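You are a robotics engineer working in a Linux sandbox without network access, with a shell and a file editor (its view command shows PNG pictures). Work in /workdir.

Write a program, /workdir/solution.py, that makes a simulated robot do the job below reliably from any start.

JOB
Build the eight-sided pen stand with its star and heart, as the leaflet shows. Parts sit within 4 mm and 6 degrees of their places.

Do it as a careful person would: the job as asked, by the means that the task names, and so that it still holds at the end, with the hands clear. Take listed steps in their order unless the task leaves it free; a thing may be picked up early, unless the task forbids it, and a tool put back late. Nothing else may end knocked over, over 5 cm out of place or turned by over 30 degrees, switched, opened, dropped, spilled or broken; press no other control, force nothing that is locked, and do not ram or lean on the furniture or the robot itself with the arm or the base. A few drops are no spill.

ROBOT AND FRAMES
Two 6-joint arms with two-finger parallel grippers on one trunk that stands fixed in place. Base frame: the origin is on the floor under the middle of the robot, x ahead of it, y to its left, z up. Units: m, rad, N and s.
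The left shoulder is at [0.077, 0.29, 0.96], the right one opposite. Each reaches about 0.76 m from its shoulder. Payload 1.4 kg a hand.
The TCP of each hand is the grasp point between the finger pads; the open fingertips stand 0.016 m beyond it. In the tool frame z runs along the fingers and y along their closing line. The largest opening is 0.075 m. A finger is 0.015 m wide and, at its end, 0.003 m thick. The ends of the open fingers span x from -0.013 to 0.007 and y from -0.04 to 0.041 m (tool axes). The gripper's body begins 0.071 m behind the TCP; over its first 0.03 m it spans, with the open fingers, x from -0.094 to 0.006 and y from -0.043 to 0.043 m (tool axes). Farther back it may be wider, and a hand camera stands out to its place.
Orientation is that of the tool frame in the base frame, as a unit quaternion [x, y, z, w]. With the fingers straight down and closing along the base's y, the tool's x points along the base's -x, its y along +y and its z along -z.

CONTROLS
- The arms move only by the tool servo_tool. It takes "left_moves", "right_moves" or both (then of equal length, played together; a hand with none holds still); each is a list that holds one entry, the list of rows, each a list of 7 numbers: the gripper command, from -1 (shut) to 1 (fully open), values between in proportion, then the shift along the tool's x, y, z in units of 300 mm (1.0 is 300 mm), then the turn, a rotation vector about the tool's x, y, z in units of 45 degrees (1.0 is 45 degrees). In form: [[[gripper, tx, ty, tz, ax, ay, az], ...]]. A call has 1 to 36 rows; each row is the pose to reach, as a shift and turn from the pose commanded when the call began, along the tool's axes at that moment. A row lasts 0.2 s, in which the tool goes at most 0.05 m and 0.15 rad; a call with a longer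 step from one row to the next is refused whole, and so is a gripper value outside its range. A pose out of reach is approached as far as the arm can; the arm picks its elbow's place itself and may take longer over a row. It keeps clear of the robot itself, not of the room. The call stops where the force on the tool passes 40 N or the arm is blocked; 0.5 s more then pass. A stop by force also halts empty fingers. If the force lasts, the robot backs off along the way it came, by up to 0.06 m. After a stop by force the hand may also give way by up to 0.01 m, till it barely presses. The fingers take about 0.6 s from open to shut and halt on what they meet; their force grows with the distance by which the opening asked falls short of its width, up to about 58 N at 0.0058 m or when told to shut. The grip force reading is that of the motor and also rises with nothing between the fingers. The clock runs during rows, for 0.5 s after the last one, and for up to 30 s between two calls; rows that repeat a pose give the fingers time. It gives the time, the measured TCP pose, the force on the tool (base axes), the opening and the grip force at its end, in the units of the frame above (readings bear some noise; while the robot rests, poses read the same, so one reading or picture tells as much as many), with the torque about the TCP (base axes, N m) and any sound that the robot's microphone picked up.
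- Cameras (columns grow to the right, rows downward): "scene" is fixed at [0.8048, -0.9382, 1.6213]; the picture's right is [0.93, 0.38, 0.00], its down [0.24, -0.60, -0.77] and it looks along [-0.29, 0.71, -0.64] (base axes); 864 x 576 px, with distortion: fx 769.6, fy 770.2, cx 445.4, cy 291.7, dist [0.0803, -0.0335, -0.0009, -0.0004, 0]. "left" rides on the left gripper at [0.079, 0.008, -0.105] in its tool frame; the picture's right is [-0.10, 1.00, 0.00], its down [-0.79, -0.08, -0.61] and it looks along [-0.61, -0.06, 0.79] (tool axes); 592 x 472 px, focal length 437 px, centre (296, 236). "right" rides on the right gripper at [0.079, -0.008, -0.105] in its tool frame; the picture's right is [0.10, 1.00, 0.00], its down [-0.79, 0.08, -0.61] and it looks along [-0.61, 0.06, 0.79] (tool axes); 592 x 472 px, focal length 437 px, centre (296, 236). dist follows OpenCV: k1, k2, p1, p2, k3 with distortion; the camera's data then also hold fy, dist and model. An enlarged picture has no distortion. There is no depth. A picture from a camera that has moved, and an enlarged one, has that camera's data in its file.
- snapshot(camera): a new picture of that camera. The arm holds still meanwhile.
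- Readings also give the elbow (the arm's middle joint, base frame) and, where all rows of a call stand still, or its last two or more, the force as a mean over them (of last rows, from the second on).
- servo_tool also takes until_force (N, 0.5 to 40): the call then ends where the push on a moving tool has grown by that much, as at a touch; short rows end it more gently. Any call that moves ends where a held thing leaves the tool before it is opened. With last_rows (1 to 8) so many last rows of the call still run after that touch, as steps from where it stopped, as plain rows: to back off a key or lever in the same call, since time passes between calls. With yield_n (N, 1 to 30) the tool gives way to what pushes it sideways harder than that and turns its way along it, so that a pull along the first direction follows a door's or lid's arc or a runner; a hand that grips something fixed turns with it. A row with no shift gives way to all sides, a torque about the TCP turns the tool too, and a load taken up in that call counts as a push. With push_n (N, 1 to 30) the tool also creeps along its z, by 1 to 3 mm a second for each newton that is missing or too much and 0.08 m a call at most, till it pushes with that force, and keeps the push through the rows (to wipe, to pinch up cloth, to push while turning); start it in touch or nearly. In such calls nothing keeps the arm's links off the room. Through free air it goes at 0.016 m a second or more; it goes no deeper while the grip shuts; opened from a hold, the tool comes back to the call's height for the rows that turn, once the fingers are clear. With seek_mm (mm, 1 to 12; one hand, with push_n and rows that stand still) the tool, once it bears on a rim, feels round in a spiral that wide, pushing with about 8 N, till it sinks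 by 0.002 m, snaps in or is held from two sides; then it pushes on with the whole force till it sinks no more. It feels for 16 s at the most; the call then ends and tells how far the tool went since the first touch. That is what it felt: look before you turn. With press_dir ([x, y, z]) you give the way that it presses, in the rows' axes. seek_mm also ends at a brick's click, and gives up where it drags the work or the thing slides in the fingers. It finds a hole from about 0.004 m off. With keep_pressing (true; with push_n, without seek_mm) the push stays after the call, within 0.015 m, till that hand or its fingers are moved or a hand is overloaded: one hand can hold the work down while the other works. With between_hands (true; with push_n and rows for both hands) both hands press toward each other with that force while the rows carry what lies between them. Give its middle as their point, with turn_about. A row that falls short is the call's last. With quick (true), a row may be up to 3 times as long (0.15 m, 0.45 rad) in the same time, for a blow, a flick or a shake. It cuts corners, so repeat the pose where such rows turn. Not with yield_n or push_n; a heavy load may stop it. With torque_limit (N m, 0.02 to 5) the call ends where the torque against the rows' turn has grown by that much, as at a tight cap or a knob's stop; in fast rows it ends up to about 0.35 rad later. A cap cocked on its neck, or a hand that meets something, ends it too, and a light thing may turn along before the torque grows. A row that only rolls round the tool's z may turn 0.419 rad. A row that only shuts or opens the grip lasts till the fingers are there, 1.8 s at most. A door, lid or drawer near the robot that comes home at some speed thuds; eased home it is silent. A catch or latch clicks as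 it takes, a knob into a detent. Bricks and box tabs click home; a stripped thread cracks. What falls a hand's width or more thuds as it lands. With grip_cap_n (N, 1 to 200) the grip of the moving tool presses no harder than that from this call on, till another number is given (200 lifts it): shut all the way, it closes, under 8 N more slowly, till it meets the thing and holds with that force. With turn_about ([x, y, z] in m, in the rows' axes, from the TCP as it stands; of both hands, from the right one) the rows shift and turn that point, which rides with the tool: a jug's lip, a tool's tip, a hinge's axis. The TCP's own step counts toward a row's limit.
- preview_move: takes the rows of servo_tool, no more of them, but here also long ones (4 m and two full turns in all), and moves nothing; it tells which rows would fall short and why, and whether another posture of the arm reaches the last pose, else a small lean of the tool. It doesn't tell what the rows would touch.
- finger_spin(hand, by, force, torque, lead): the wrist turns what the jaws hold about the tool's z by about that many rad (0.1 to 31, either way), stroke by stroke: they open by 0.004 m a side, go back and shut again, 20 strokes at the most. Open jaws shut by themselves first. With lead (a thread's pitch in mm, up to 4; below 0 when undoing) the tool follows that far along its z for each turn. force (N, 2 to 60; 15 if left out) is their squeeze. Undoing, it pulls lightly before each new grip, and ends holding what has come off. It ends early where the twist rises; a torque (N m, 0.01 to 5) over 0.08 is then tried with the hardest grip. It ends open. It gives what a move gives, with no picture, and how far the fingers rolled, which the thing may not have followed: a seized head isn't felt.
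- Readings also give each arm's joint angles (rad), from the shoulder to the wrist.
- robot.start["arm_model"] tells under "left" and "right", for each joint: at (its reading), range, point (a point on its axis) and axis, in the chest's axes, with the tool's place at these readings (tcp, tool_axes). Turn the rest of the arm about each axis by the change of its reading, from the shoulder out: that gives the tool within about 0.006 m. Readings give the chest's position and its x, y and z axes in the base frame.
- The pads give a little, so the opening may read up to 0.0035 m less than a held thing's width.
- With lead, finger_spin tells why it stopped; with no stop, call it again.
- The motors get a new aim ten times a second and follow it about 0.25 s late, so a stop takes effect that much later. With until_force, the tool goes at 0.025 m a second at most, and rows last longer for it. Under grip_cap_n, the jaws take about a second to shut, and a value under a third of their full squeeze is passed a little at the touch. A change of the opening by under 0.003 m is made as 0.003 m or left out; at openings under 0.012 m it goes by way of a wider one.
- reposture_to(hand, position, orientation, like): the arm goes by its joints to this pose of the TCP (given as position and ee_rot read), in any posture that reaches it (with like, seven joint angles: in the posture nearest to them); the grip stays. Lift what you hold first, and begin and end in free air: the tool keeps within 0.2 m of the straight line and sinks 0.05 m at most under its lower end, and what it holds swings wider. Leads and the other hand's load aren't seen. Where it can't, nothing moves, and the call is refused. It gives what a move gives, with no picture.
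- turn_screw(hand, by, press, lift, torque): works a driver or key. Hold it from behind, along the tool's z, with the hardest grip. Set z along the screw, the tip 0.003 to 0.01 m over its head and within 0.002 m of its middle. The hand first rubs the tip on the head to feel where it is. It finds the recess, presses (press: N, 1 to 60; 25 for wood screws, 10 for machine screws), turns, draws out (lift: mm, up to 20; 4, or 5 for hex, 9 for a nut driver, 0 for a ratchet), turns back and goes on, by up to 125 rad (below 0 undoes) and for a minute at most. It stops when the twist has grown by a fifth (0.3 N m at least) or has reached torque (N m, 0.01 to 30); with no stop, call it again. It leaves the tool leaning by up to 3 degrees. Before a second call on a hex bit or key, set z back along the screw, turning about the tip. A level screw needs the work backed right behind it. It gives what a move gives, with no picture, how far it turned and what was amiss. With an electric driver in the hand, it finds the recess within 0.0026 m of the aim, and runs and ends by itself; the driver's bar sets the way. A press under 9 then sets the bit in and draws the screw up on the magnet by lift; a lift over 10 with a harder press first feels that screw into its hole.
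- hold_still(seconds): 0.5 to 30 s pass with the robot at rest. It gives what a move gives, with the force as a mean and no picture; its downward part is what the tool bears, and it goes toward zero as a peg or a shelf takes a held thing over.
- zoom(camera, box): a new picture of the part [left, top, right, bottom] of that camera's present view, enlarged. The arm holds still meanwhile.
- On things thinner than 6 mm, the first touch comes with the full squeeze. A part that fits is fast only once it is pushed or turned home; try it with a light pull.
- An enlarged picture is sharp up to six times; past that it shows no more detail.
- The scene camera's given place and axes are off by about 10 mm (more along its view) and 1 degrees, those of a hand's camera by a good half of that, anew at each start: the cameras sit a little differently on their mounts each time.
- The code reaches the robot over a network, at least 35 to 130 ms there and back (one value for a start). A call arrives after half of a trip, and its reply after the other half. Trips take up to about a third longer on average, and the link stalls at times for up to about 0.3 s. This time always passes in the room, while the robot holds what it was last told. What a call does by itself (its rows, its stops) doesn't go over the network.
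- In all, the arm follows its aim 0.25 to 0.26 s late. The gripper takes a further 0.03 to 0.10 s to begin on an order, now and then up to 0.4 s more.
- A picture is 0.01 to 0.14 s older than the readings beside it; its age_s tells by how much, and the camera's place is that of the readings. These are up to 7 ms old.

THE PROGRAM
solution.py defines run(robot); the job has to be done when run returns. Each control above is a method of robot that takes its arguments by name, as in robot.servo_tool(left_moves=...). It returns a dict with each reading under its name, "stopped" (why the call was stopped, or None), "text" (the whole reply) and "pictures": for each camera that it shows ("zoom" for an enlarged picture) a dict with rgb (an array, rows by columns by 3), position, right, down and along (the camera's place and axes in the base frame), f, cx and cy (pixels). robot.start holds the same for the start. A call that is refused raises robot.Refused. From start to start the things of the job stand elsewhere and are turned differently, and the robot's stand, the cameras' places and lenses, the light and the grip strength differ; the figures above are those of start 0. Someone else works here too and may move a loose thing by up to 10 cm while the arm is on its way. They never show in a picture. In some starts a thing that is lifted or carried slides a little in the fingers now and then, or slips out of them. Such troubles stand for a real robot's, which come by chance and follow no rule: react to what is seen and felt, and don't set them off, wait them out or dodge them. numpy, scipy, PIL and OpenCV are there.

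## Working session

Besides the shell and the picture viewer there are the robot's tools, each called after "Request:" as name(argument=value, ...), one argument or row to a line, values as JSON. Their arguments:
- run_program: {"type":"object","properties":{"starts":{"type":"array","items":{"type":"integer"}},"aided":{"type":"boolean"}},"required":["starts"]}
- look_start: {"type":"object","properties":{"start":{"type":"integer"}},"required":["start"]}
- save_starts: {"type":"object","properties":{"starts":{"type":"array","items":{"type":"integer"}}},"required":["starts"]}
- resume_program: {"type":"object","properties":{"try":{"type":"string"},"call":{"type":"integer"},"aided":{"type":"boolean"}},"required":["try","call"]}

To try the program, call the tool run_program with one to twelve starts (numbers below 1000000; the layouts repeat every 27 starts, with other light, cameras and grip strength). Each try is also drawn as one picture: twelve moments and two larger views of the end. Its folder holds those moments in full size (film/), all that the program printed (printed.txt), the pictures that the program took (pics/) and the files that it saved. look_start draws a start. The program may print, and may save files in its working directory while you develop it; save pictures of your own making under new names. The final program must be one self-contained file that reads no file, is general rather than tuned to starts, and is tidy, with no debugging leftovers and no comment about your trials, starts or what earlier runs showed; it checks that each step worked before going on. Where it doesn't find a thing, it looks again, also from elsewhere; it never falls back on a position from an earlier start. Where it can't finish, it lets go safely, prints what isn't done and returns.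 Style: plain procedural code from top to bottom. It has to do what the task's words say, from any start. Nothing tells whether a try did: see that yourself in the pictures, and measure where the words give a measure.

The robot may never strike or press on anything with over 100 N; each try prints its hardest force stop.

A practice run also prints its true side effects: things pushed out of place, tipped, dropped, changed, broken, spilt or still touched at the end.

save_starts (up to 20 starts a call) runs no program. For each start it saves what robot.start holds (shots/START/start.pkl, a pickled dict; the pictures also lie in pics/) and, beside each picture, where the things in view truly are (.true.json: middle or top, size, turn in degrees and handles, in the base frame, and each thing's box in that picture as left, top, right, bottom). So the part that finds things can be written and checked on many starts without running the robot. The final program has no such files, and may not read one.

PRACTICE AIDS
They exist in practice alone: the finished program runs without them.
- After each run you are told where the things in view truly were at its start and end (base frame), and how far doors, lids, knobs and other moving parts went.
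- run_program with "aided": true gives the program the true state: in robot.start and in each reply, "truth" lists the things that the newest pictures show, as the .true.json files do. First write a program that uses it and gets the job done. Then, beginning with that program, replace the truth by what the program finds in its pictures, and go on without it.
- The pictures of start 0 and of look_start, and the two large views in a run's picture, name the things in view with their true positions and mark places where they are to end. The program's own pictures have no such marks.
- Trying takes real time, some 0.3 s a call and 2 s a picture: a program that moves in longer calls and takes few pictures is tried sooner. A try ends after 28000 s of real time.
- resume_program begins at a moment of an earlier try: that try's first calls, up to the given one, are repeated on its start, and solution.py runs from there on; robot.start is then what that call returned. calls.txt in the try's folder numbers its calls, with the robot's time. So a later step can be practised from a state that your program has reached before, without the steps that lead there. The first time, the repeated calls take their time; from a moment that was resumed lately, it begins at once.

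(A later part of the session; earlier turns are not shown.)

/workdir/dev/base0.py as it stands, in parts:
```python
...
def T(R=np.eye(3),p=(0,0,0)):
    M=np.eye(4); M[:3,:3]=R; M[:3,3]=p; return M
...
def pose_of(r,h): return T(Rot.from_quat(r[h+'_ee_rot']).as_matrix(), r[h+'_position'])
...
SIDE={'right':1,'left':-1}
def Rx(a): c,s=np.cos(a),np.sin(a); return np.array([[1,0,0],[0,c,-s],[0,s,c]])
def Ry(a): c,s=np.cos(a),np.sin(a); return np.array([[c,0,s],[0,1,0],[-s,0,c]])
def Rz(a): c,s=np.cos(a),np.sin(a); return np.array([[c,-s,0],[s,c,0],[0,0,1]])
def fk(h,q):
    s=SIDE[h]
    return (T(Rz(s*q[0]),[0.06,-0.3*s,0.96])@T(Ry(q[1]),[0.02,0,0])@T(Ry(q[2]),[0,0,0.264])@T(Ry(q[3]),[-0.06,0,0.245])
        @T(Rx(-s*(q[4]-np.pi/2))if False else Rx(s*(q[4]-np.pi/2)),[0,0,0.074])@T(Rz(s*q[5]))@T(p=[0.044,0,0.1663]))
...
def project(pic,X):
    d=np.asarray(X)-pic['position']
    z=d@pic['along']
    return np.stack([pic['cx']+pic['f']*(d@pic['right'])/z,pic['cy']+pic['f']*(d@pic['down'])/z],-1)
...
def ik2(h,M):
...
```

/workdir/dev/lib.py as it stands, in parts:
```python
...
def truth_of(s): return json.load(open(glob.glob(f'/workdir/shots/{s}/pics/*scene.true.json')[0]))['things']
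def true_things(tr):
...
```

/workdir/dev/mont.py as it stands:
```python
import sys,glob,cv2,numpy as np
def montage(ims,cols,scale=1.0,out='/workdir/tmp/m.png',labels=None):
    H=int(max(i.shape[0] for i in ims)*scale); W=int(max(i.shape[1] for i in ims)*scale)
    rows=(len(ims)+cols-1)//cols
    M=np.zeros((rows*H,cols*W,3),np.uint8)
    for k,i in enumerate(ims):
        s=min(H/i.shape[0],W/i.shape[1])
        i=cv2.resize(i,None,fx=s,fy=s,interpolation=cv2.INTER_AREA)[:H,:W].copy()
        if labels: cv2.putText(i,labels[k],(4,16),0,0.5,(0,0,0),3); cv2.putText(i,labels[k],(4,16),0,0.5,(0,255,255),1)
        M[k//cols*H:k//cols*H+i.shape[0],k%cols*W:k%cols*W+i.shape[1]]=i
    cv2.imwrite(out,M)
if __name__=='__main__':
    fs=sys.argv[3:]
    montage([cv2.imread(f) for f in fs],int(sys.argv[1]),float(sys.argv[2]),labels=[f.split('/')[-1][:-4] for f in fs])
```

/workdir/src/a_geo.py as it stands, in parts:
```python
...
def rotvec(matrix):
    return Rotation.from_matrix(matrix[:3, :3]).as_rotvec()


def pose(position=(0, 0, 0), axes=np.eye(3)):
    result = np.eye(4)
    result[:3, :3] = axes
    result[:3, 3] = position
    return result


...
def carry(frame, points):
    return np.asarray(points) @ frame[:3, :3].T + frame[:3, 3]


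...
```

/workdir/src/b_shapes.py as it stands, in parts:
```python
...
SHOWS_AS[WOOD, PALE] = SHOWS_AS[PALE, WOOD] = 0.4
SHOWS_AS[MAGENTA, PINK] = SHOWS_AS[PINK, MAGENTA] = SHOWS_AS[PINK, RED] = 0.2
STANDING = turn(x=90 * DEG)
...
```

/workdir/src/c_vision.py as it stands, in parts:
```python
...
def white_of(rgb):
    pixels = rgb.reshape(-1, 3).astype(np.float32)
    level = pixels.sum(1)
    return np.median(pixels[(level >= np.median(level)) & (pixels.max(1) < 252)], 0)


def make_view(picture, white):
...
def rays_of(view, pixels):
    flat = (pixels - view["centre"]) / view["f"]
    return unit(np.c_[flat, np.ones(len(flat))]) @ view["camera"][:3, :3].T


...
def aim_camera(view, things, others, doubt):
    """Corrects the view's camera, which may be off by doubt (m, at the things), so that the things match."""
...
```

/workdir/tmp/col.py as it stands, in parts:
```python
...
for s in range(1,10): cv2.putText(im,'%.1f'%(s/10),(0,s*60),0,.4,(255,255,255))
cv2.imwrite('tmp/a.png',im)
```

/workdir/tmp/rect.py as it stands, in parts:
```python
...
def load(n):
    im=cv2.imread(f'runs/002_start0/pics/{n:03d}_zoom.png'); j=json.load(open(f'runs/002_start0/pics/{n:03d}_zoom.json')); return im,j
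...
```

View /workdir/tmp/m.png

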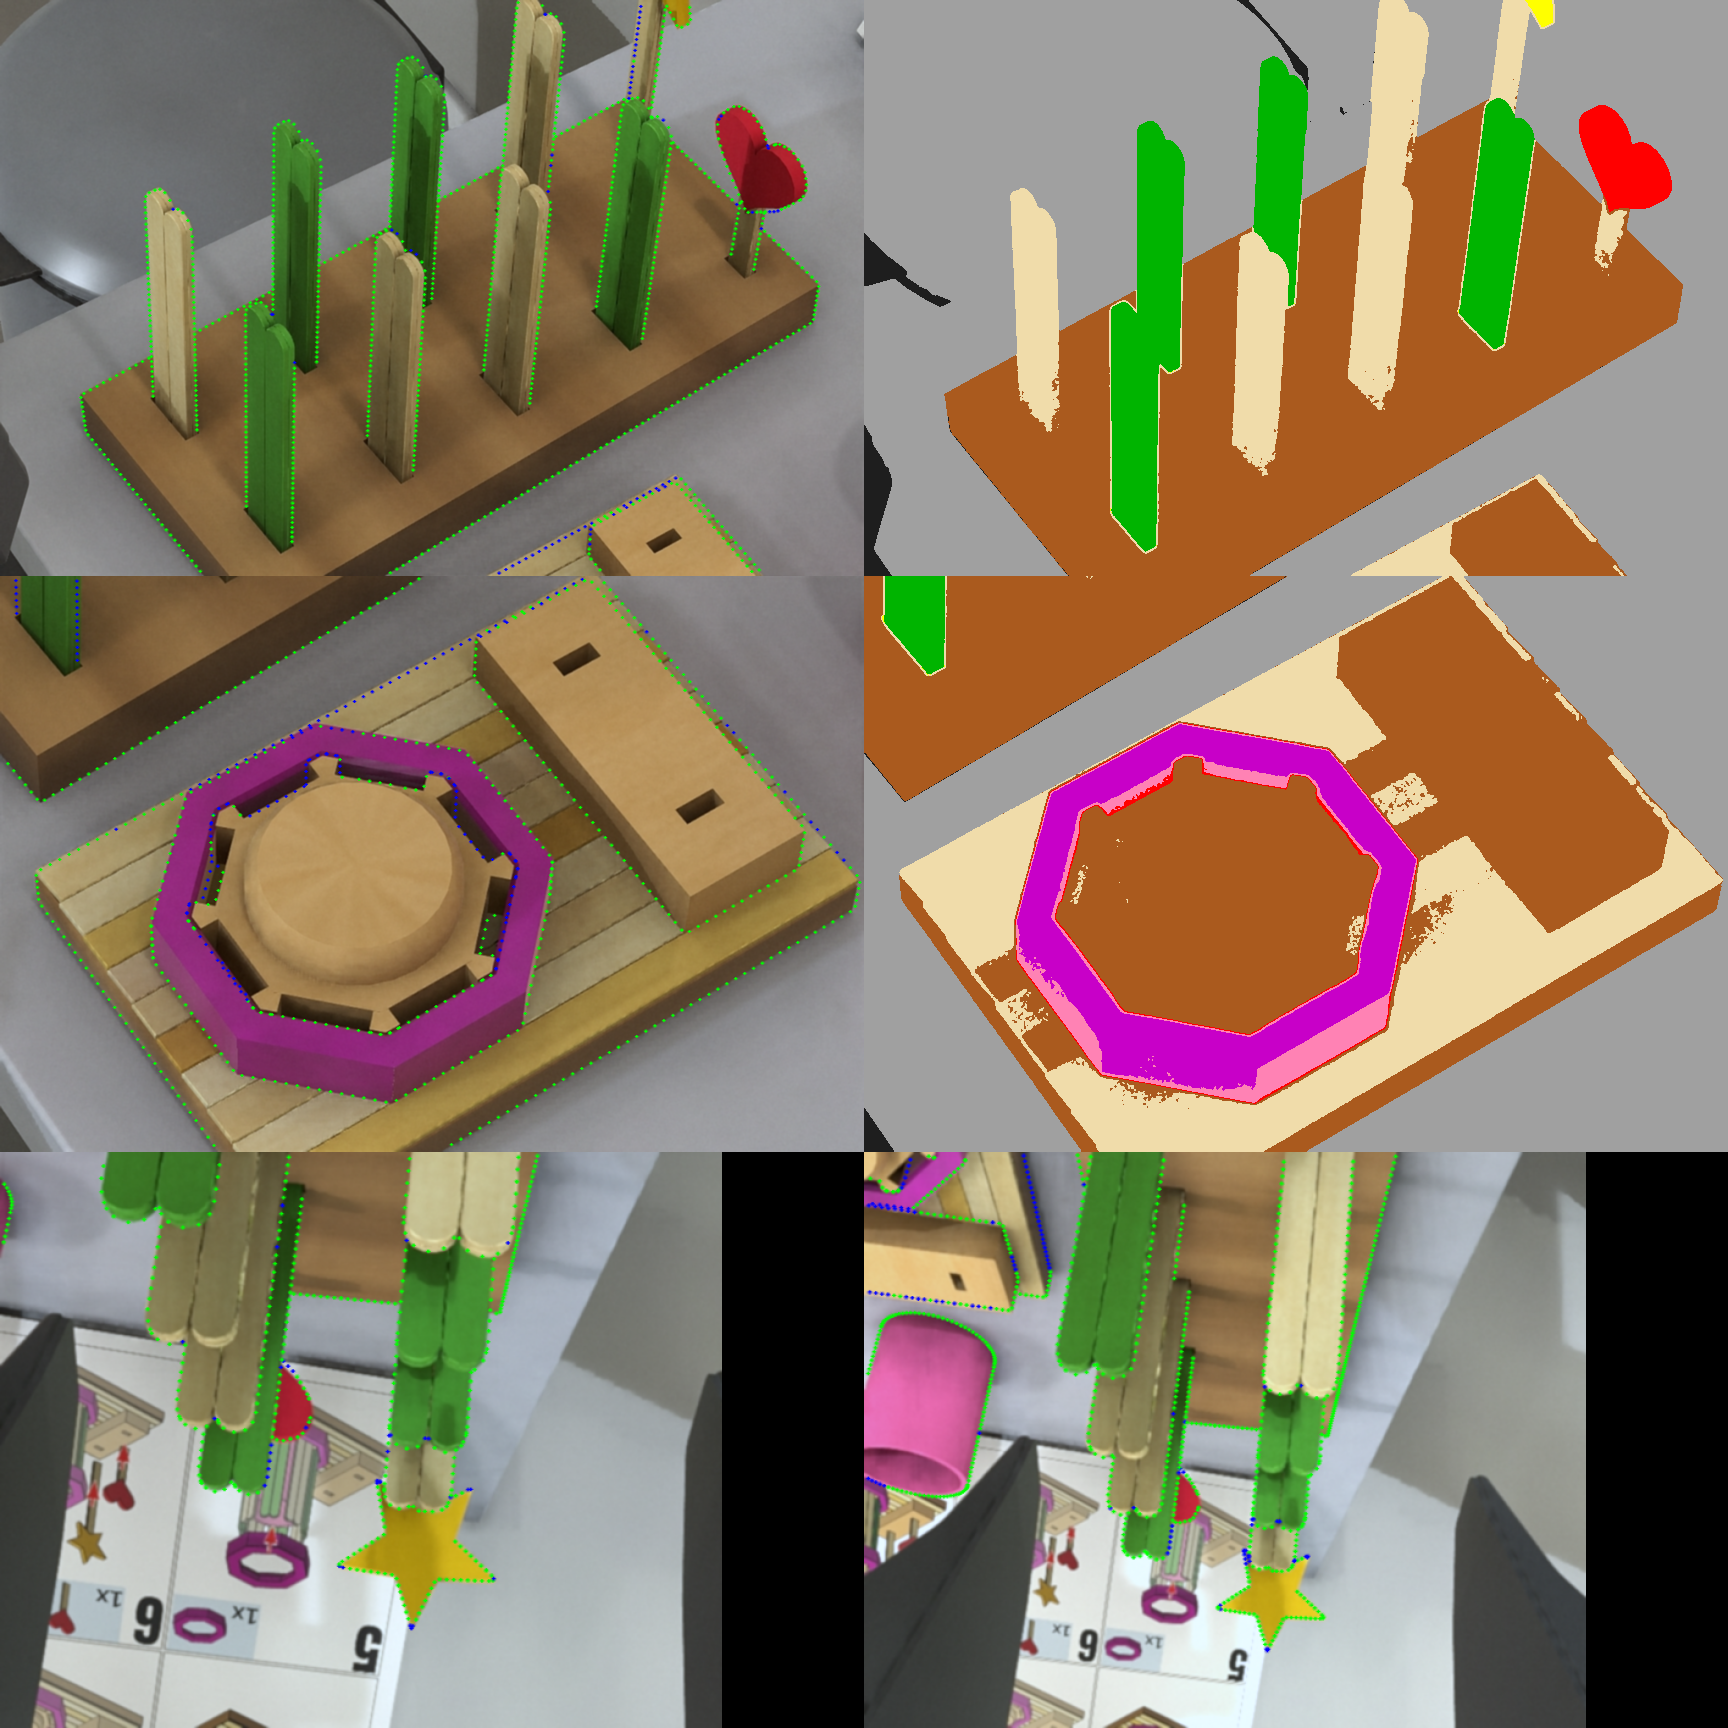

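```bash
cd /workdir; sed -i 's/^SHOWS_AS\[MAGENTA, PINK\] = SHOWS_AS\[PINK, MAGENTA\] = SHOWS_AS\[PINK, RED\] = 0.2/SHOWS_AS[MAGENTA, PINK] = 0.6\nSHOWS_AS[PINK, MAGENTA] = SHOWS_AS[PINK, RED] = 0.2/' src/b_shapes.py
cat > tmp/t3.py <<'E'
exec(open('/workdir/dev/lib.py').read())
st=pickle.load(open('shots/12/start.pkl','rb'))
L=pickle.load(open('/workdir/runs/006_start12/log.pkl','rb'))
W={c:white_of(st['pictures'][c]['rgb']) for c in st['pictures']}
TH=true_things(truth_of(12))
V=[];last=None
for t,r,c in L:
    if 'right_position' in r: last=r
    if r.get('pictures') and t[:3] in('cal','s_h','s_b'):
        h='scene' if t[0]=='s' else t[4:]
        v=make_view(list(r['pictures'].values())[0],W[h]); v['read']=v['camera'].copy(); v['hand']=h; v['r']=last
        v['share']=aim_camera(v,TH,[],0.05); V.append(v)
print(np.round([v['share'] for v in V],2))
for it in range(4):
    for i in range(len(TH)):
        k,F=TH[i]
        if k=='base' or k=='rim': continue
        m,s=fit(V[::2] if it<3 else V,[TH[i]],TH[:i]+TH[i+1:],[.002,.001],[.003,.003,.0005 ]+([.002,.002,.03] if k in('holder','liner') else [.03]*3))
        TH[i]=(k,m@F)
    for v in V: v['share']=aim_camera(v,TH,[],0.004)
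    print(np.mean([v['share'] for v in V]))
H=TH[-1][1]
for k,F in TH: G=inv(H)@F; print(k,G[:3,3]*1000,rotvec(G)/DEG)
pickle.dump(([{k:v[k] for k in('camera','read','hand','share')}|{'r':{a:b for a,b in v['r'].items() if a!='pictures'} if v['r'] else None} for v in V],TH),open('tmp/cal12.pkl','wb'))
E
time python3 tmp/t3.py
```

```text
[0.8  0.72 0.61 0.6  0.66 0.54 0.72 0.52 0.64 0.62 0.68 0.62 0.7  0.55 0.73 0.58 0.64 0.53 0.66 0.68 0.72 0.64 0.73 0.67 0.66 0.54 0.77 0.6  0.63 0.7  0.78 0.76 0.61 0.66 0.61 0.71 0.71 0.78 0.69
 0.73 0.65 0.76 0.65 0.73 0.65 0.69 0.67 0.75 0.62 0.72 0.58 0.62 0.66 0.76]
0.7001865324281811
0.6982504665417744
0.6979051370215069
0.7089647434445778
base [129.0114 -77.8275   0.7393] [  0.0731  -0.3253 -92.9331]
liner [154.5763  95.6859  -0.0368] [   0.2189   -0.1027 -176.122 ]
rim [430.2622  -2.0878   2.3223] [ -0.0018  -0.3157 -66.9332]
star [-30.278   96.6437   5.7011] [-3.0329 -0.0316  0.6984]
heart [30.1032 96.1492  5.8072] [-2.9725 -0.1358 -0.012 ]
plain [-27.1635 -91.9879   6.0518] [-2.7638 -0.1773 -1.0474]
green [-27.466  -45.355    5.7332] [-2.6395 -0.122  -3.1484]
plain [ 27.1582 -45.71     5.9672] [-2.6903 -0.17    0.256 ]
green [ 26.9085 -91.6306   5.7117] [-2.6317 -0.152  -1.7759]
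plain [27.2698  0.3678  5.9505] [-2.7591 -0.1827  1.3465]
green [-27.506    0.7556   5.6895] [-2.6473 -0.0575 -3.7395]
plain [-26.8946  46.4317   6.0498] [-2.7051 -0.2168  0.3848]
green [26.9865 46.4492  5.5808] [-2.8767 -0.05    1.6127]
holder [0. 0. 0.] [0. 0. 0.]
real	0m33.012s
user	0m33.005s
sys	0m0.244s
```

```bash
cd /workdir; cat > tmp/t4.py <<'E'
exec(open('/workdir/dev/lib.py').read())
import base0 as B
from scipy.optimize import least_squares
V,TH=pickle.load(open('tmp/cal12.pkl','rb'))
def frames(h,q):
    s=B.SIDE[h]
    A=[B.T(B.Rz(s*q[0]),[0.06,-0.3*s,0.96]),B.T(B.Ry(q[1]),[0.02,0,0]),B.T(B.Ry(q[2]),[0,0,0.264]),B.T(B.Ry(q[3]),[-0.06,0,0.245]),B.T(B.Rx(s*(q[4]-np.pi/2)),[0,0,0.074]),B.T(B.Rz(s*q[5])),B.T(p=[0.044,0,0.1663])]
    out=[];M=np.eye(4)
    for a in A: M=M@a; out.append(M)
    return out
def lever(h,q):
    F=frames(h,q); s=B.SIDE[h]
    ax=[F[0][:3,2]*s,F[1][:3,1],F[2][:3,1],F[3][:3,1],F[4][:3,0]*s,F[5][:3,2]*s]
    ms=[(1,(F[1][:3,3]+F[2][:3,3])/2,1.5),(2,(F[2][:3,3]+F[3][:3,3])/2,1.0),(3,F[4][:3,3],.4),(5,carry(F[6],[-0.03,0,-0.09]),.9)]
    return np.array([sum(m*9.8*np.cross(p-F[j][:3,3],-UP)@ax[j] for k,p,m in ms if k>=j) for j in range(6)])
for h in('left','right'):
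    Vs=[v for v in V if v['hand']==h]
    Q=[B.ik2(h,B.pose_of(v['r'],h))[0] for v in Vs]; LV=[lever(h,q) for q in Q]
    mount=inv(B.pose_of(Vs[0]['r'],h))@Vs[0]['read']
    print(h,'mount',mount[:3,3],'q range',np.ptp(Q,0),'tau',np.mean(LV,0),np.ptp(LV,0))
    prevQ=[Q[0]]+Q[:-1]
    for name,use in(('off',1),('off+flex',2),('+base',3),('+sin',4),('+dir',5)):
        def res(x,pr=True):
            out=[]
            for v,q,lv,pq in zip(Vs,Q,LV,prevQ):
                qq=q+x[:6]+(use>=2)*x[12:18]*lv+(use>=4)*(x[24:30]*np.sin(q)+x[30:36]*np.cos(q))+(use>=5)*x[36:42]*np.sign(q-pq)
                C=(pose(x[18:21],rot(x[21:24])) if use>=3 else np.eye(4))@B.fk(h,qq)@mount@pose(x[6:9],rot(x[9:12]))
                P=np.array([0,0,.15,1]); out+=[((C-v['camera'])@P)[:3]*1000,rotvec(C@inv(v['camera']))/DEG*3]
            out=np.concatenate(out)
            return np.r_[out,x/np.r_[[.04]*6,[.005]*3,[.01]*3,[.01]*6,[.003]*3,[.003]*3,[.02]*12,[.005]*6]*.5] if pr else out.reshape(-1,6)
        r=least_squares(res,np.zeros(42),loss='soft_l1')
        e=res(r.x,False)
        print(' ',name,'rms mm',np.sqrt((e[:,:3]**2).mean(0)).round(2),'deg',(np.sqrt((e[:,3:]**2).mean(0))/3).round(2),'off',(r.x[:6]*1000).round(0),'mount',(r.x[6:12]*1000).round(1),'flex',(r.x[12:18]*1000).round(1), (r.x[18:]*1000).round(0) if use==5 else '')
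E
time python3 tmp/t4.py
```

```text
left mount [ 0.08    0.0078 -0.1041] q range [0.6025 0.826  1.3844 0.6787 0.6378 2.5217] tau [ 0.      8.3237  4.6778  0.2887  0.0191 -0.0006] [0.     5.6181 0.5779 0.6399 0.2441 0.0471]
  off rms mm [0.86 0.96 0.74] deg [0.13 0.1  0.14] off [  9.   8.  -2.   4.  34. -17.] mount [0.1 7.4 8.3 6.6 0.2 1.6] flex [0. 0. 0. 0. 0. 0.] 
  off+flex rms mm [0.87 0.82 0.74] deg [0.12 0.1  0.14] off [ 10.   9.  -5.   4.  34. -17.] mount [0.2 7.2 8.4 6.7 0.8 2. ] flex [  0.   -0.2   0.2   7.5 -13.6  -0.6] 
  +base rms mm [0.68 0.7  0.5 ] deg [0.12 0.1  0.15] off [  2.   1.   8.   2.  29. -22.] mount [ 0.9  6.   8.4  5.1 -1.4  0.2] flex [ 0.   0.1 -0.8  9.5 -4.5 -0.1] 
  +sin rms mm [0.66 0.63 0.45] deg [0.1  0.09 0.13] off [  6.  21.   2.   6.  29. -23.] mount [ 0.6  6.9  6.6  5.4 -1.5  0.4] flex [-0.  -1.5 -2.2  6.5  0.3  0.1] 
  +dir rms mm [0.36 0.34 0.44] deg [0.09 0.09 0.08] off [ 14.  21.   4.   7.  32. -20.] mount [ 0.5  6.7  6.8  4.9 -1.2  0.5] flex [-0.  -1.5 -3.   6.7 -0.1 -0.6] [ 5.  2. -2.  5. -5. -1. -6.  8. 11. -3. -2. -1. -8. -8.  2.  0. -1.  2. -3.  0. -0. -0. -1. -1.]
right mount [ 0.0795 -0.0067 -0.1062] q range [0.5963 0.9425 1.3896 0.8197 0.4062 2.0741] tau [ 0.      7.7863  4.5344  0.1308 -0.0075  0.0009] [0.     6.2304 0.5094 0.6041 0.1883 0.0332]
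  off rms mm [0.8  1.68 1.09] deg [0.18 0.12 0.17] off [ -9.  18.  -3.   5.  -6. -64.] mount [ 0.2  7.4 -0.3 -5.   2.8 -2.1] flex [0. 0. 0. 0. 0. 0.] 
  off+flex rms mm [0.8  1.65 0.51] deg [0.18 0.11 0.16] off [ -9.  32. -73.   8.  -6. -64.] mount [ 0.5  7.4 -1.  -6.9  2.5 -2.5] flex [  0.   -1.3  14.7 -13.5   3.9  -0.1] 
  +base rms mm [0.49 0.63 0.48] deg [0.15 0.12 0.16] off [ -6. -17.  16.  15.  -7. -60.] mount [ 0.9  6.3 -1.3 -7.5  1.6 -3.2] flex [ 0.   1.1  0.5  3.8 17.1  0.4] 
  +sin rms mm [0.38 0.51 0.47] deg [0.15 0.1  0.1 ] off [-25.  12. -19.   2.  -1. -60.] mount [ 0.8  7.  -1.9 -9.4  1.  -3.7] flex [-0.   0.6  3.6  2.   0.  -1.2] 
  +dir rms mm [0.26 0.33 0.26] deg [0.11 0.09 0.06] off [-15.  -7. -27.   3.  -1. -57.] mount [ 0.3  4.9  2.3 -7.3  0.9 -3.4] flex [0.  1.6 7.4 3.4 2.2 0.7] [ 8.  1. -1.  0. -3.  1. 17. -2.  4. 12. -6.  2.  3. -4. -5.  2. -5. -1. -4. -1. -0. -0. -2. -0.]
real	0m14.067s
user	0m26.561s
sys	0m0.059s
```

```bash
cd /workdir; python3 dev/mont.py 2 1.4 runs/006_start12/pics/{136_right,137_zoom,140_right,141_zoom}.png
```

```text
(no output)
```

View /workdir/tmp/m.png

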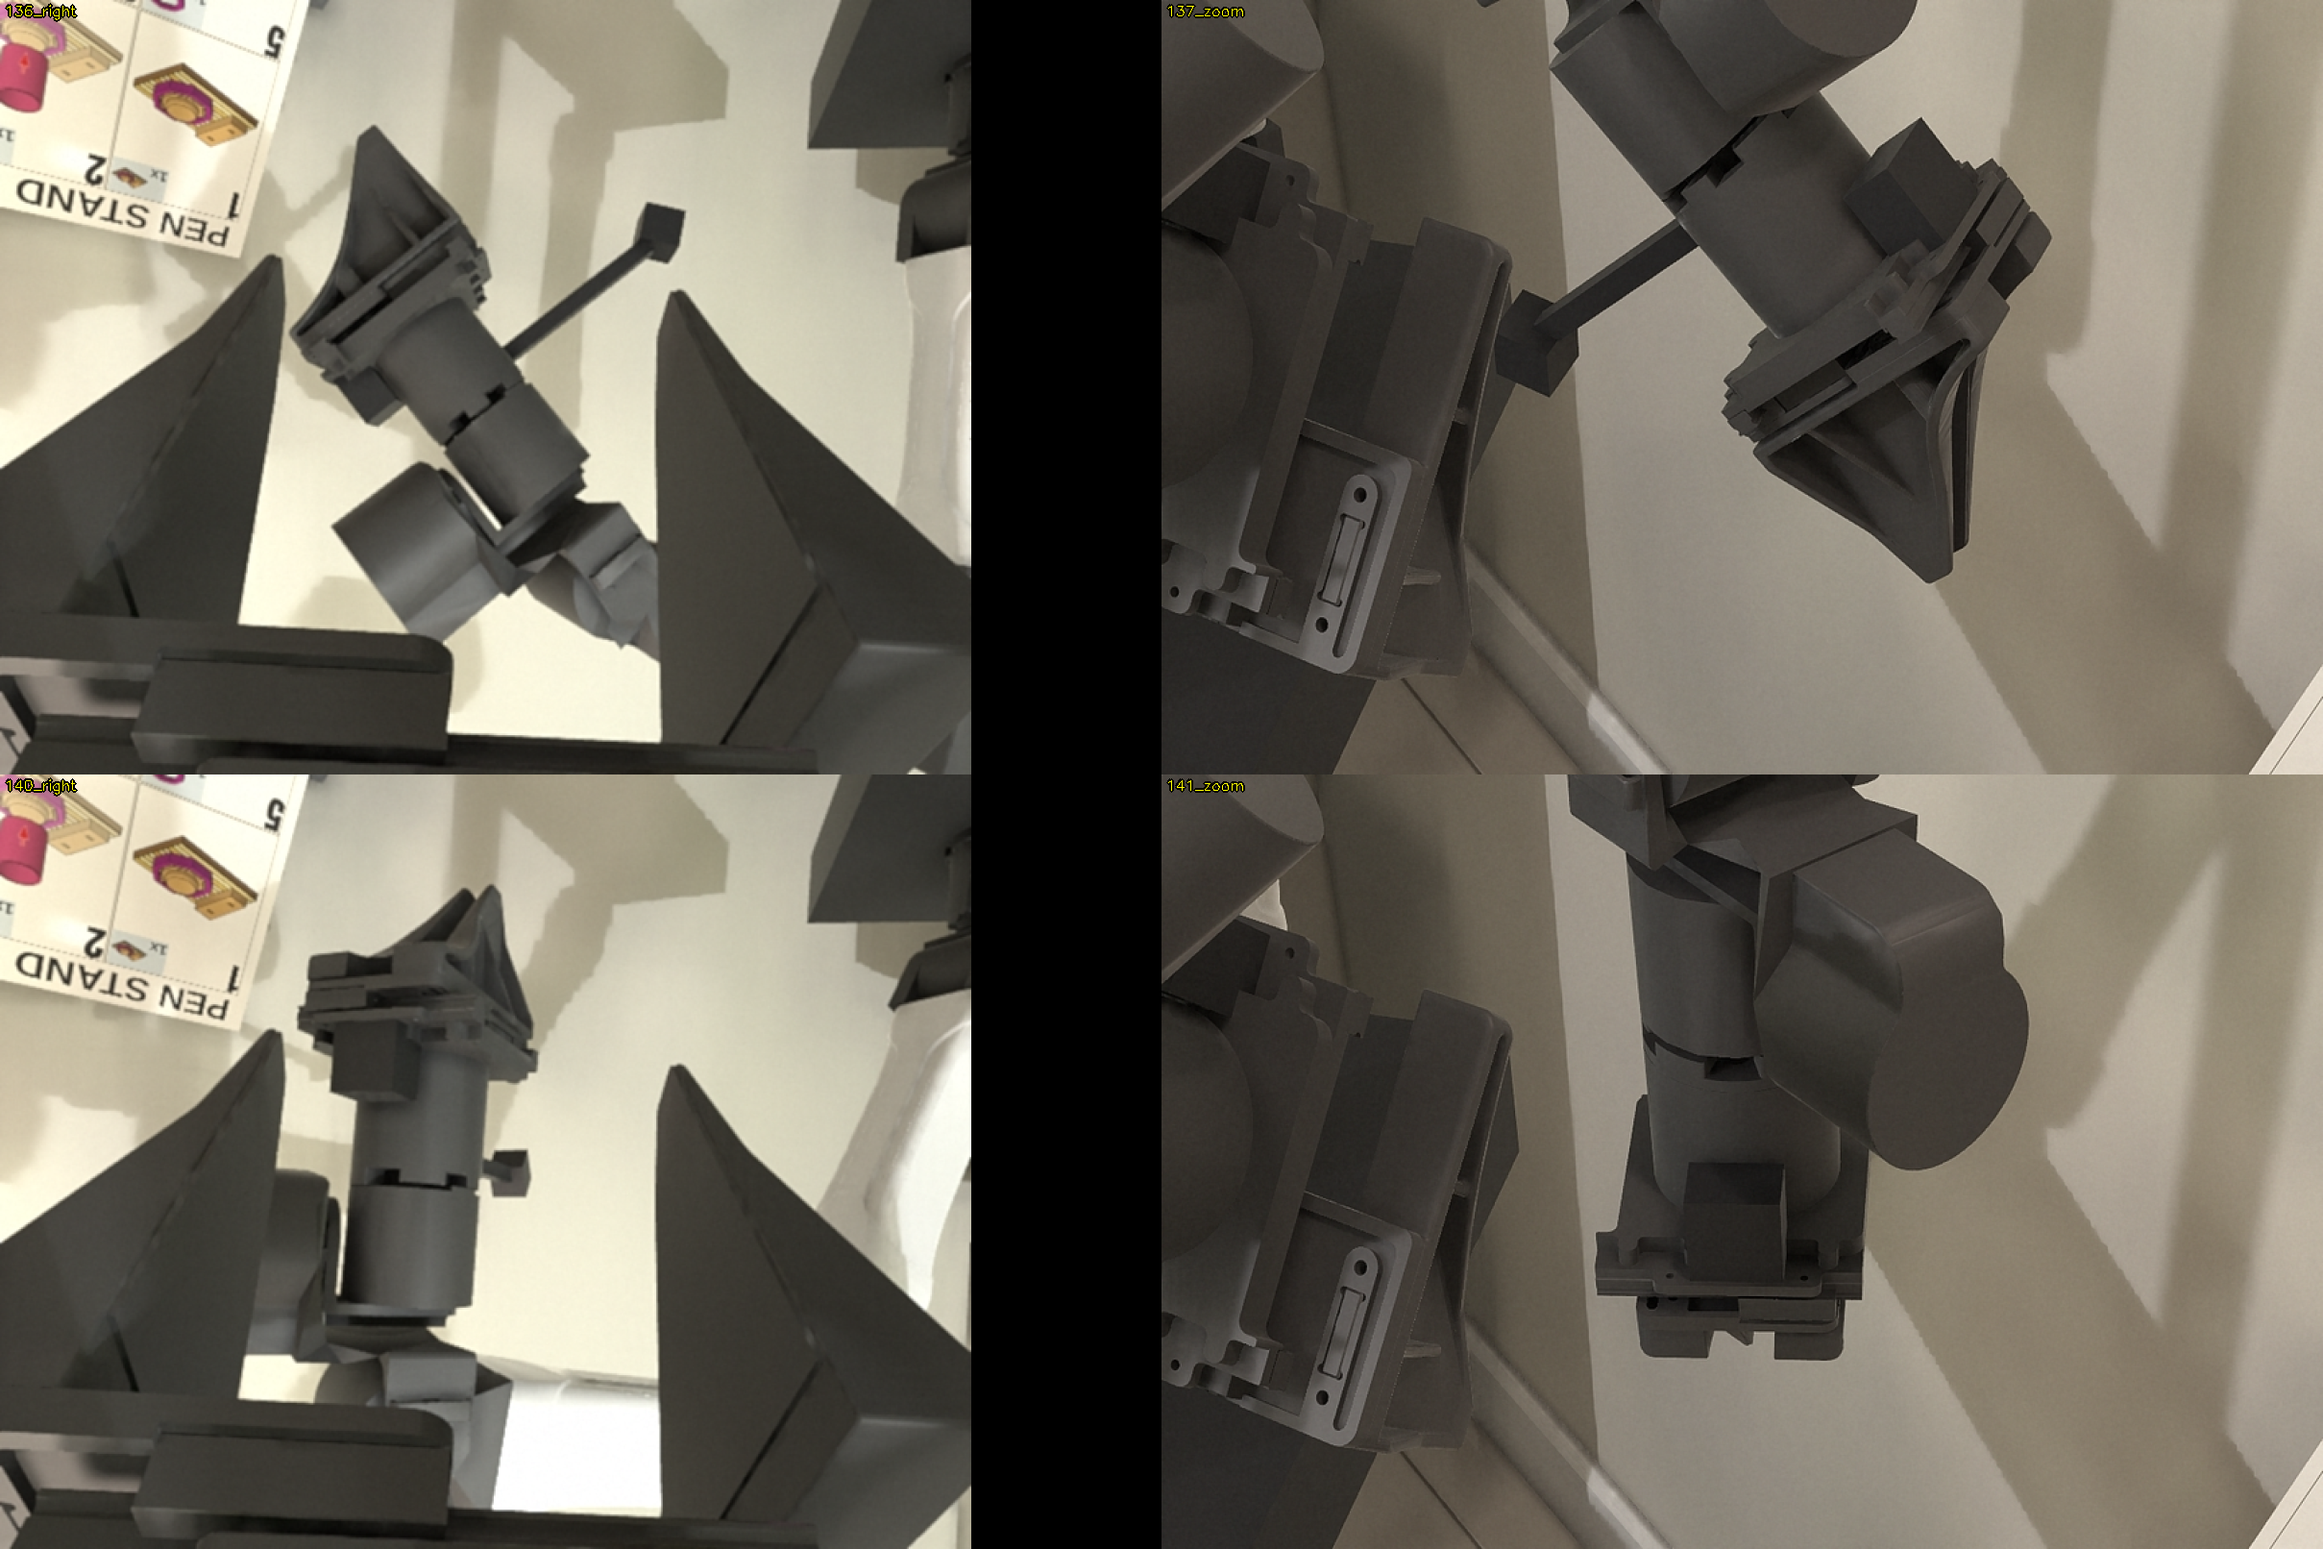

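```bash
cd /workdir; cat > src/d_arm.py <<'E'


# ---------------------------------------------------------------- the arms' geometry and its errors

SIDE = dict(right=1, left=-1)
JOINT_LOW = np.array([-2.583, -1.536, 0.035, -1.536, 0.035, -2.059])
JOINT_HIGH = np.array([3.019, 2.059, 3.054, 1.536, 3.107, 2.059])
UPPER_ARM, FOREARM, FOREARM_SET, WRIST_LINK = 0.264, 0.245, 0.06, 0.074
TCP_FROM_WRIST = np.array([0.044, 0, 0.1663])
# An arm's errors: six joint offsets, the shift and turn of its camera, the shift and turn of its foot.
ERROR_SPREAD = np.r_[[0.04] * 6, [0.006] * 3, [0.01] * 3, [0.015] * 3, [0.004] * 3]


def shoulder(hand):
    return np.array([0.06, -0.3 * SIDE[hand], 0.96])


def about(axis, angle, position=(0, 0, 0)):
    result = np.eye(4)
    i, j = (axis + 1) % 3, (axis + 2) % 3
    result[i, i] = result[j, j] = np.cos(angle)
    result[j, i], result[i, j] = np.sin(angle), -np.sin(angle)
    result[:3, 3] = position
    return result


def forward(hand, q):
    side = SIDE[hand]
    return (about(2, side * q[0], shoulder(hand)) @ about(1, q[1], (0.02, 0, 0)) @ about(1, q[2], (0, 0, UPPER_ARM))
            @ about(1, q[3], (-FOREARM_SET, 0, FOREARM)) @ about(0, side * (q[4] - np.pi / 2), (0, 0, WRIST_LINK))
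            @ about(2, side * q[5]) @ pose(TCP_FROM_WRIST))


def backward(hand, frame):
    """The joint angles for a tool pose, and how much farther the elbow could stretch."""
    side = SIDE[hand]
    wrist = frame[:3, 3] - frame[:3, :3] @ TCP_FROM_WRIST - shoulder(hand)
    bearing = np.arctan2(wrist[1], wrist[0])
    axes = (about(2, -bearing) @ frame)[:3, :3]
    pitch = np.arctan2(axes[0, 2], axes[2, 2]) % (2 * np.pi)
    out = np.hypot(*wrist[:2]) - 0.02 - WRIST_LINK * np.sin(pitch)
    high = wrist[2] - WRIST_LINK * np.cos(pitch)
    lower, kink = np.hypot(FOREARM, FOREARM_SET), np.arctan2(FOREARM_SET, FOREARM)
    bend = np.arccos(np.clip((out ** 2 + high ** 2 - UPPER_ARM ** 2 - lower ** 2) / (2 * UPPER_ARM * lower), -1, 1))
    lift = np.arctan2(out, high) - np.arctan2(lower * np.sin(bend), UPPER_ARM + lower * np.cos(bend))
    q = [side * bearing, lift, bend + kink, pitch - lift - bend - kink,
         np.pi / 2 + side * np.arcsin(np.clip(-axes[1, 2], -1, 1)), side * np.arctan2(axes[1, 0], axes[1, 1])]
    return np.array(q), UPPER_ARM + lower - np.hypot(out, high)


def foot_of(errors):
    return pose(errors[12:15], rot(errors[15:18]))


def true_tool(hand, q, errors):
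    return foot_of(errors) @ forward(hand, q + errors[:6])


def true_mount(mount, errors):
    return mount @ pose(errors[6:9], rot(errors[9:12]))
E
cat > tmp/t5.py <<'E'
exec(open('/workdir/dev/lib.py').read())
import base0 as B
from scipy.optimize import least_squares
V,TH=pickle.load(open('tmp/cal12.pkl','rb'))
st=pickle.load(open('shots/12/start.pkl','rb'))
L=pickle.load(open('/workdir/runs/006_start12/log.pkl','rb'))
W={c:white_of(st['pictures'][c]['rgb']) for c in st['pictures']}
E={};MT={}
for h in('left','right'):
    Vs=[v for v in V if v['hand']==h]
    Q=[backward(h,B.pose_of(v['r'],h))[0] for v in Vs]
    Ms=[inv(B.pose_of(v['r'],h))@v['read'] for v in Vs]
    print('mount scatter',np.std([m[:3,3] for m in Ms],0)*1000,np.std([rotvec(m@inv(Ms[0])) for m in Ms],0)*1000, Ms[0])
    MT[h]=mount=Ms[0]; sp=ERROR_SPREAD.copy(); sp[12:15]=.001; sp[15:]=.001
    def res(x):
        out=[]
        for v,q in zip(Vs,Q):
            C=true_tool(h,q,x)@true_mount(mount,x); P=np.array([0,0,.15,1]); out+=[((C-v['camera'])@P)[:3]*1000,rotvec(C@inv(v['camera']))/DEG*3]
        return np.r_[np.concatenate(out),x/sp]
    E[h]=least_squares(res,np.zeros(18),loss='soft_l1').x; print(E[h]*1000, true_mount(mount,E[h])[:3,3])
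pickle.dump((E,MT),open('tmp/err12.pkl','wb'))
last=None; ims=[]
for t,r,c in L:
    if 'right_position' in r: last=r
    if t=='hand' and r.get('pictures') and not ims:
        v=make_view(list(r['pictures'].values())[0],W['right'])
        print(last['left_ee_rot'],last['left_position'],last['left_width'])
        v['camera']=true_tool('right',backward('right',B.pose_of(last,'right'))[0],E['right'])@true_mount(MT['right'],E['right'])
        Tl=true_tool('left',backward('left',B.pose_of(last,'left'))[0],E['left'])
        eye=carry(inv(Tl),v['camera'][:3,3]); print('eye in tool',eye)
        x,z=np.meshgrid(np.arange(-140,130,.25),np.arange(-260,40,.25))
        u=project(v,carry(Tl,np.stack([x,0*x+np.sign(eye[1])*8,z],-1)*MM)).astype(np.float32)
        im=np.clip(cv2.remap(v['rgb'],u[...,0],u[...,1],cv2.INTER_CUBIC)[...,::-1]**.6*220,0,255).astype(np.uint8).copy()
        for a in range(-140,130,20): cv2.line(im,((a+140)*4,0),((a+140)*4,1200),(0,0,255),1); cv2.putText(im,str(a),((a+140)*4,15),0,.5,(255,0,0))
        for a in range(-260,40,20): cv2.line(im,(0,(a+260)*4),(1200,(a+260)*4),(0,0,255),1); cv2.putText(im,str(a),(0,(a+260)*4),0,.5,(255,0,0))
        ims.append(im)
cv2.imwrite('tmp/a.png',ims[0])
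# fingertips in own pictures
for h in('left','right'):
  for t,r,c in [x for x in L if x[0]=='cal_'+h and x[1].get('pictures')][8::6]:
    v=make_view(r['pictures'][h],W[h]); v['camera']=true_mount(MT[h],E[h])
    n,lab=cv2.connectedComponents((v['classes']==DARK).astype(np.uint8))
    out=[]
    for s in(-1,1):
        u=project(v,[0,s*.0385,.016]); p=project(v,[-.01,s*.044,-.03]).astype(int)
        yy,xx=np.nonzero((lab==lab[p[1],p[0]])&(np.abs(np.arange(592)-u[0])<40)); k=yy<=yy.min()+1
        px=np.array([xx[k].mean(),yy.min()]); ray=rays_of(v,px[None])[0]; o=v['camera'][:3,3]
        out.append((px,(o+ray*(.016-o[2])/ray[2])*1000))
    print(h,out)
E
python3 tmp/t5.py
```

```text
mount scatter [0.2596 0.4078 0.1839] [0.7102 0.7757 0.7738] [[-0.0975 -0.787  -0.6092  0.08  ]
 [ 0.9952 -0.0773 -0.0594  0.0078]
 [-0.0003 -0.6121  0.7908 -0.1041]
 [ 0.      0.      0.      1.    ]]
[  4.9535   3.223    3.9818   2.8441  32.9731 -20.6605   0.5888   6.7094   7.9499   5.0184  -0.8477   0.6513   0.1263  -0.6274  -0.0157   2.2269  -0.3152  -0.073 ] [ 0.0698  0.0074 -0.1019]
mount scatter [0.4937 0.2179 0.1713] [0.6913 0.9606 0.7604] [[ 0.0988 -0.7871 -0.6089  0.0795]
 [ 0.9951  0.0774  0.0614 -0.0067]
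 [-0.0013 -0.612   0.7909 -0.1062]
 [ 0.      0.      0.      1.    ]]
[ -4.6743  -0.758   19.3653   3.7668  -6.3763 -61.0044   0.9676   5.682   -0.5949  -8.1313   0.8518  -2.5409   5.6485   1.0024  -0.2879  -1.1046   0.7378   0.3556] [ 0.0755 -0.0054 -0.1102]
[0.082, 0.923, -0.033, 0.374] [0.4158, 0.1027, 0.9982] 0.0116
eye in tool [-0.0408 -0.3588 -0.1772]
left [(array([167., 183.]), array([  4.3692, -39.3092,  16.    ])), (array([418.5,   0. ]), array([48.0518, 34.947 , 16.    ]))]
left [(array([167., 183.]), array([  4.3692, -39.3092,  16.    ])), (array([418.5,   0. ]), array([48.0518, 34.947 , 16.    ]))]
left [(array([167.1667, 183.    ]), array([  4.3641, -39.2576,  16.    ])), (array([418.5,   0. ]), array([48.0518, 34.947 , 16.    ]))]
right [(array([169.6667, 160.    ]), array([  3.5133, -38.8916,  16.    ])), (array([413.1818, 178.    ]), array([ 4.9092, 41.2547, 16.    ]))]
right [(array([169.3333, 159.    ]), array([  3.8687, -38.9712,  16.    ])), (array([412.6923, 177.    ]), array([ 5.2676, 40.9904, 16.    ]))]
right [(array([165.2857, 157.    ]), array([  4.4663, -40.2122,  16.    ])), (array([412.9091, 177.    ]), array([ 5.2749, 41.0621, 16.    ]))]/workdir/tmp/t5.py:33: RuntimeWarning: invalid value encountered in power
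  im=np.clip(cv2.remap(v['rgb'],u[...,0],u[...,1],cv2.INTER_CUBIC)[...,::-1]**.6*220,0,255).astype(np.uint8).copy()
/workdir/tmp/t5.py:33: RuntimeWarning: invalid value encountered in cast
  im=np.clip(cv2.remap(v['rgb'],u[...,0],u[...,1],cv2.INTER_CUBIC)[...,::-1]**.6*220,0,255).astype(np.uint8).copy()
```

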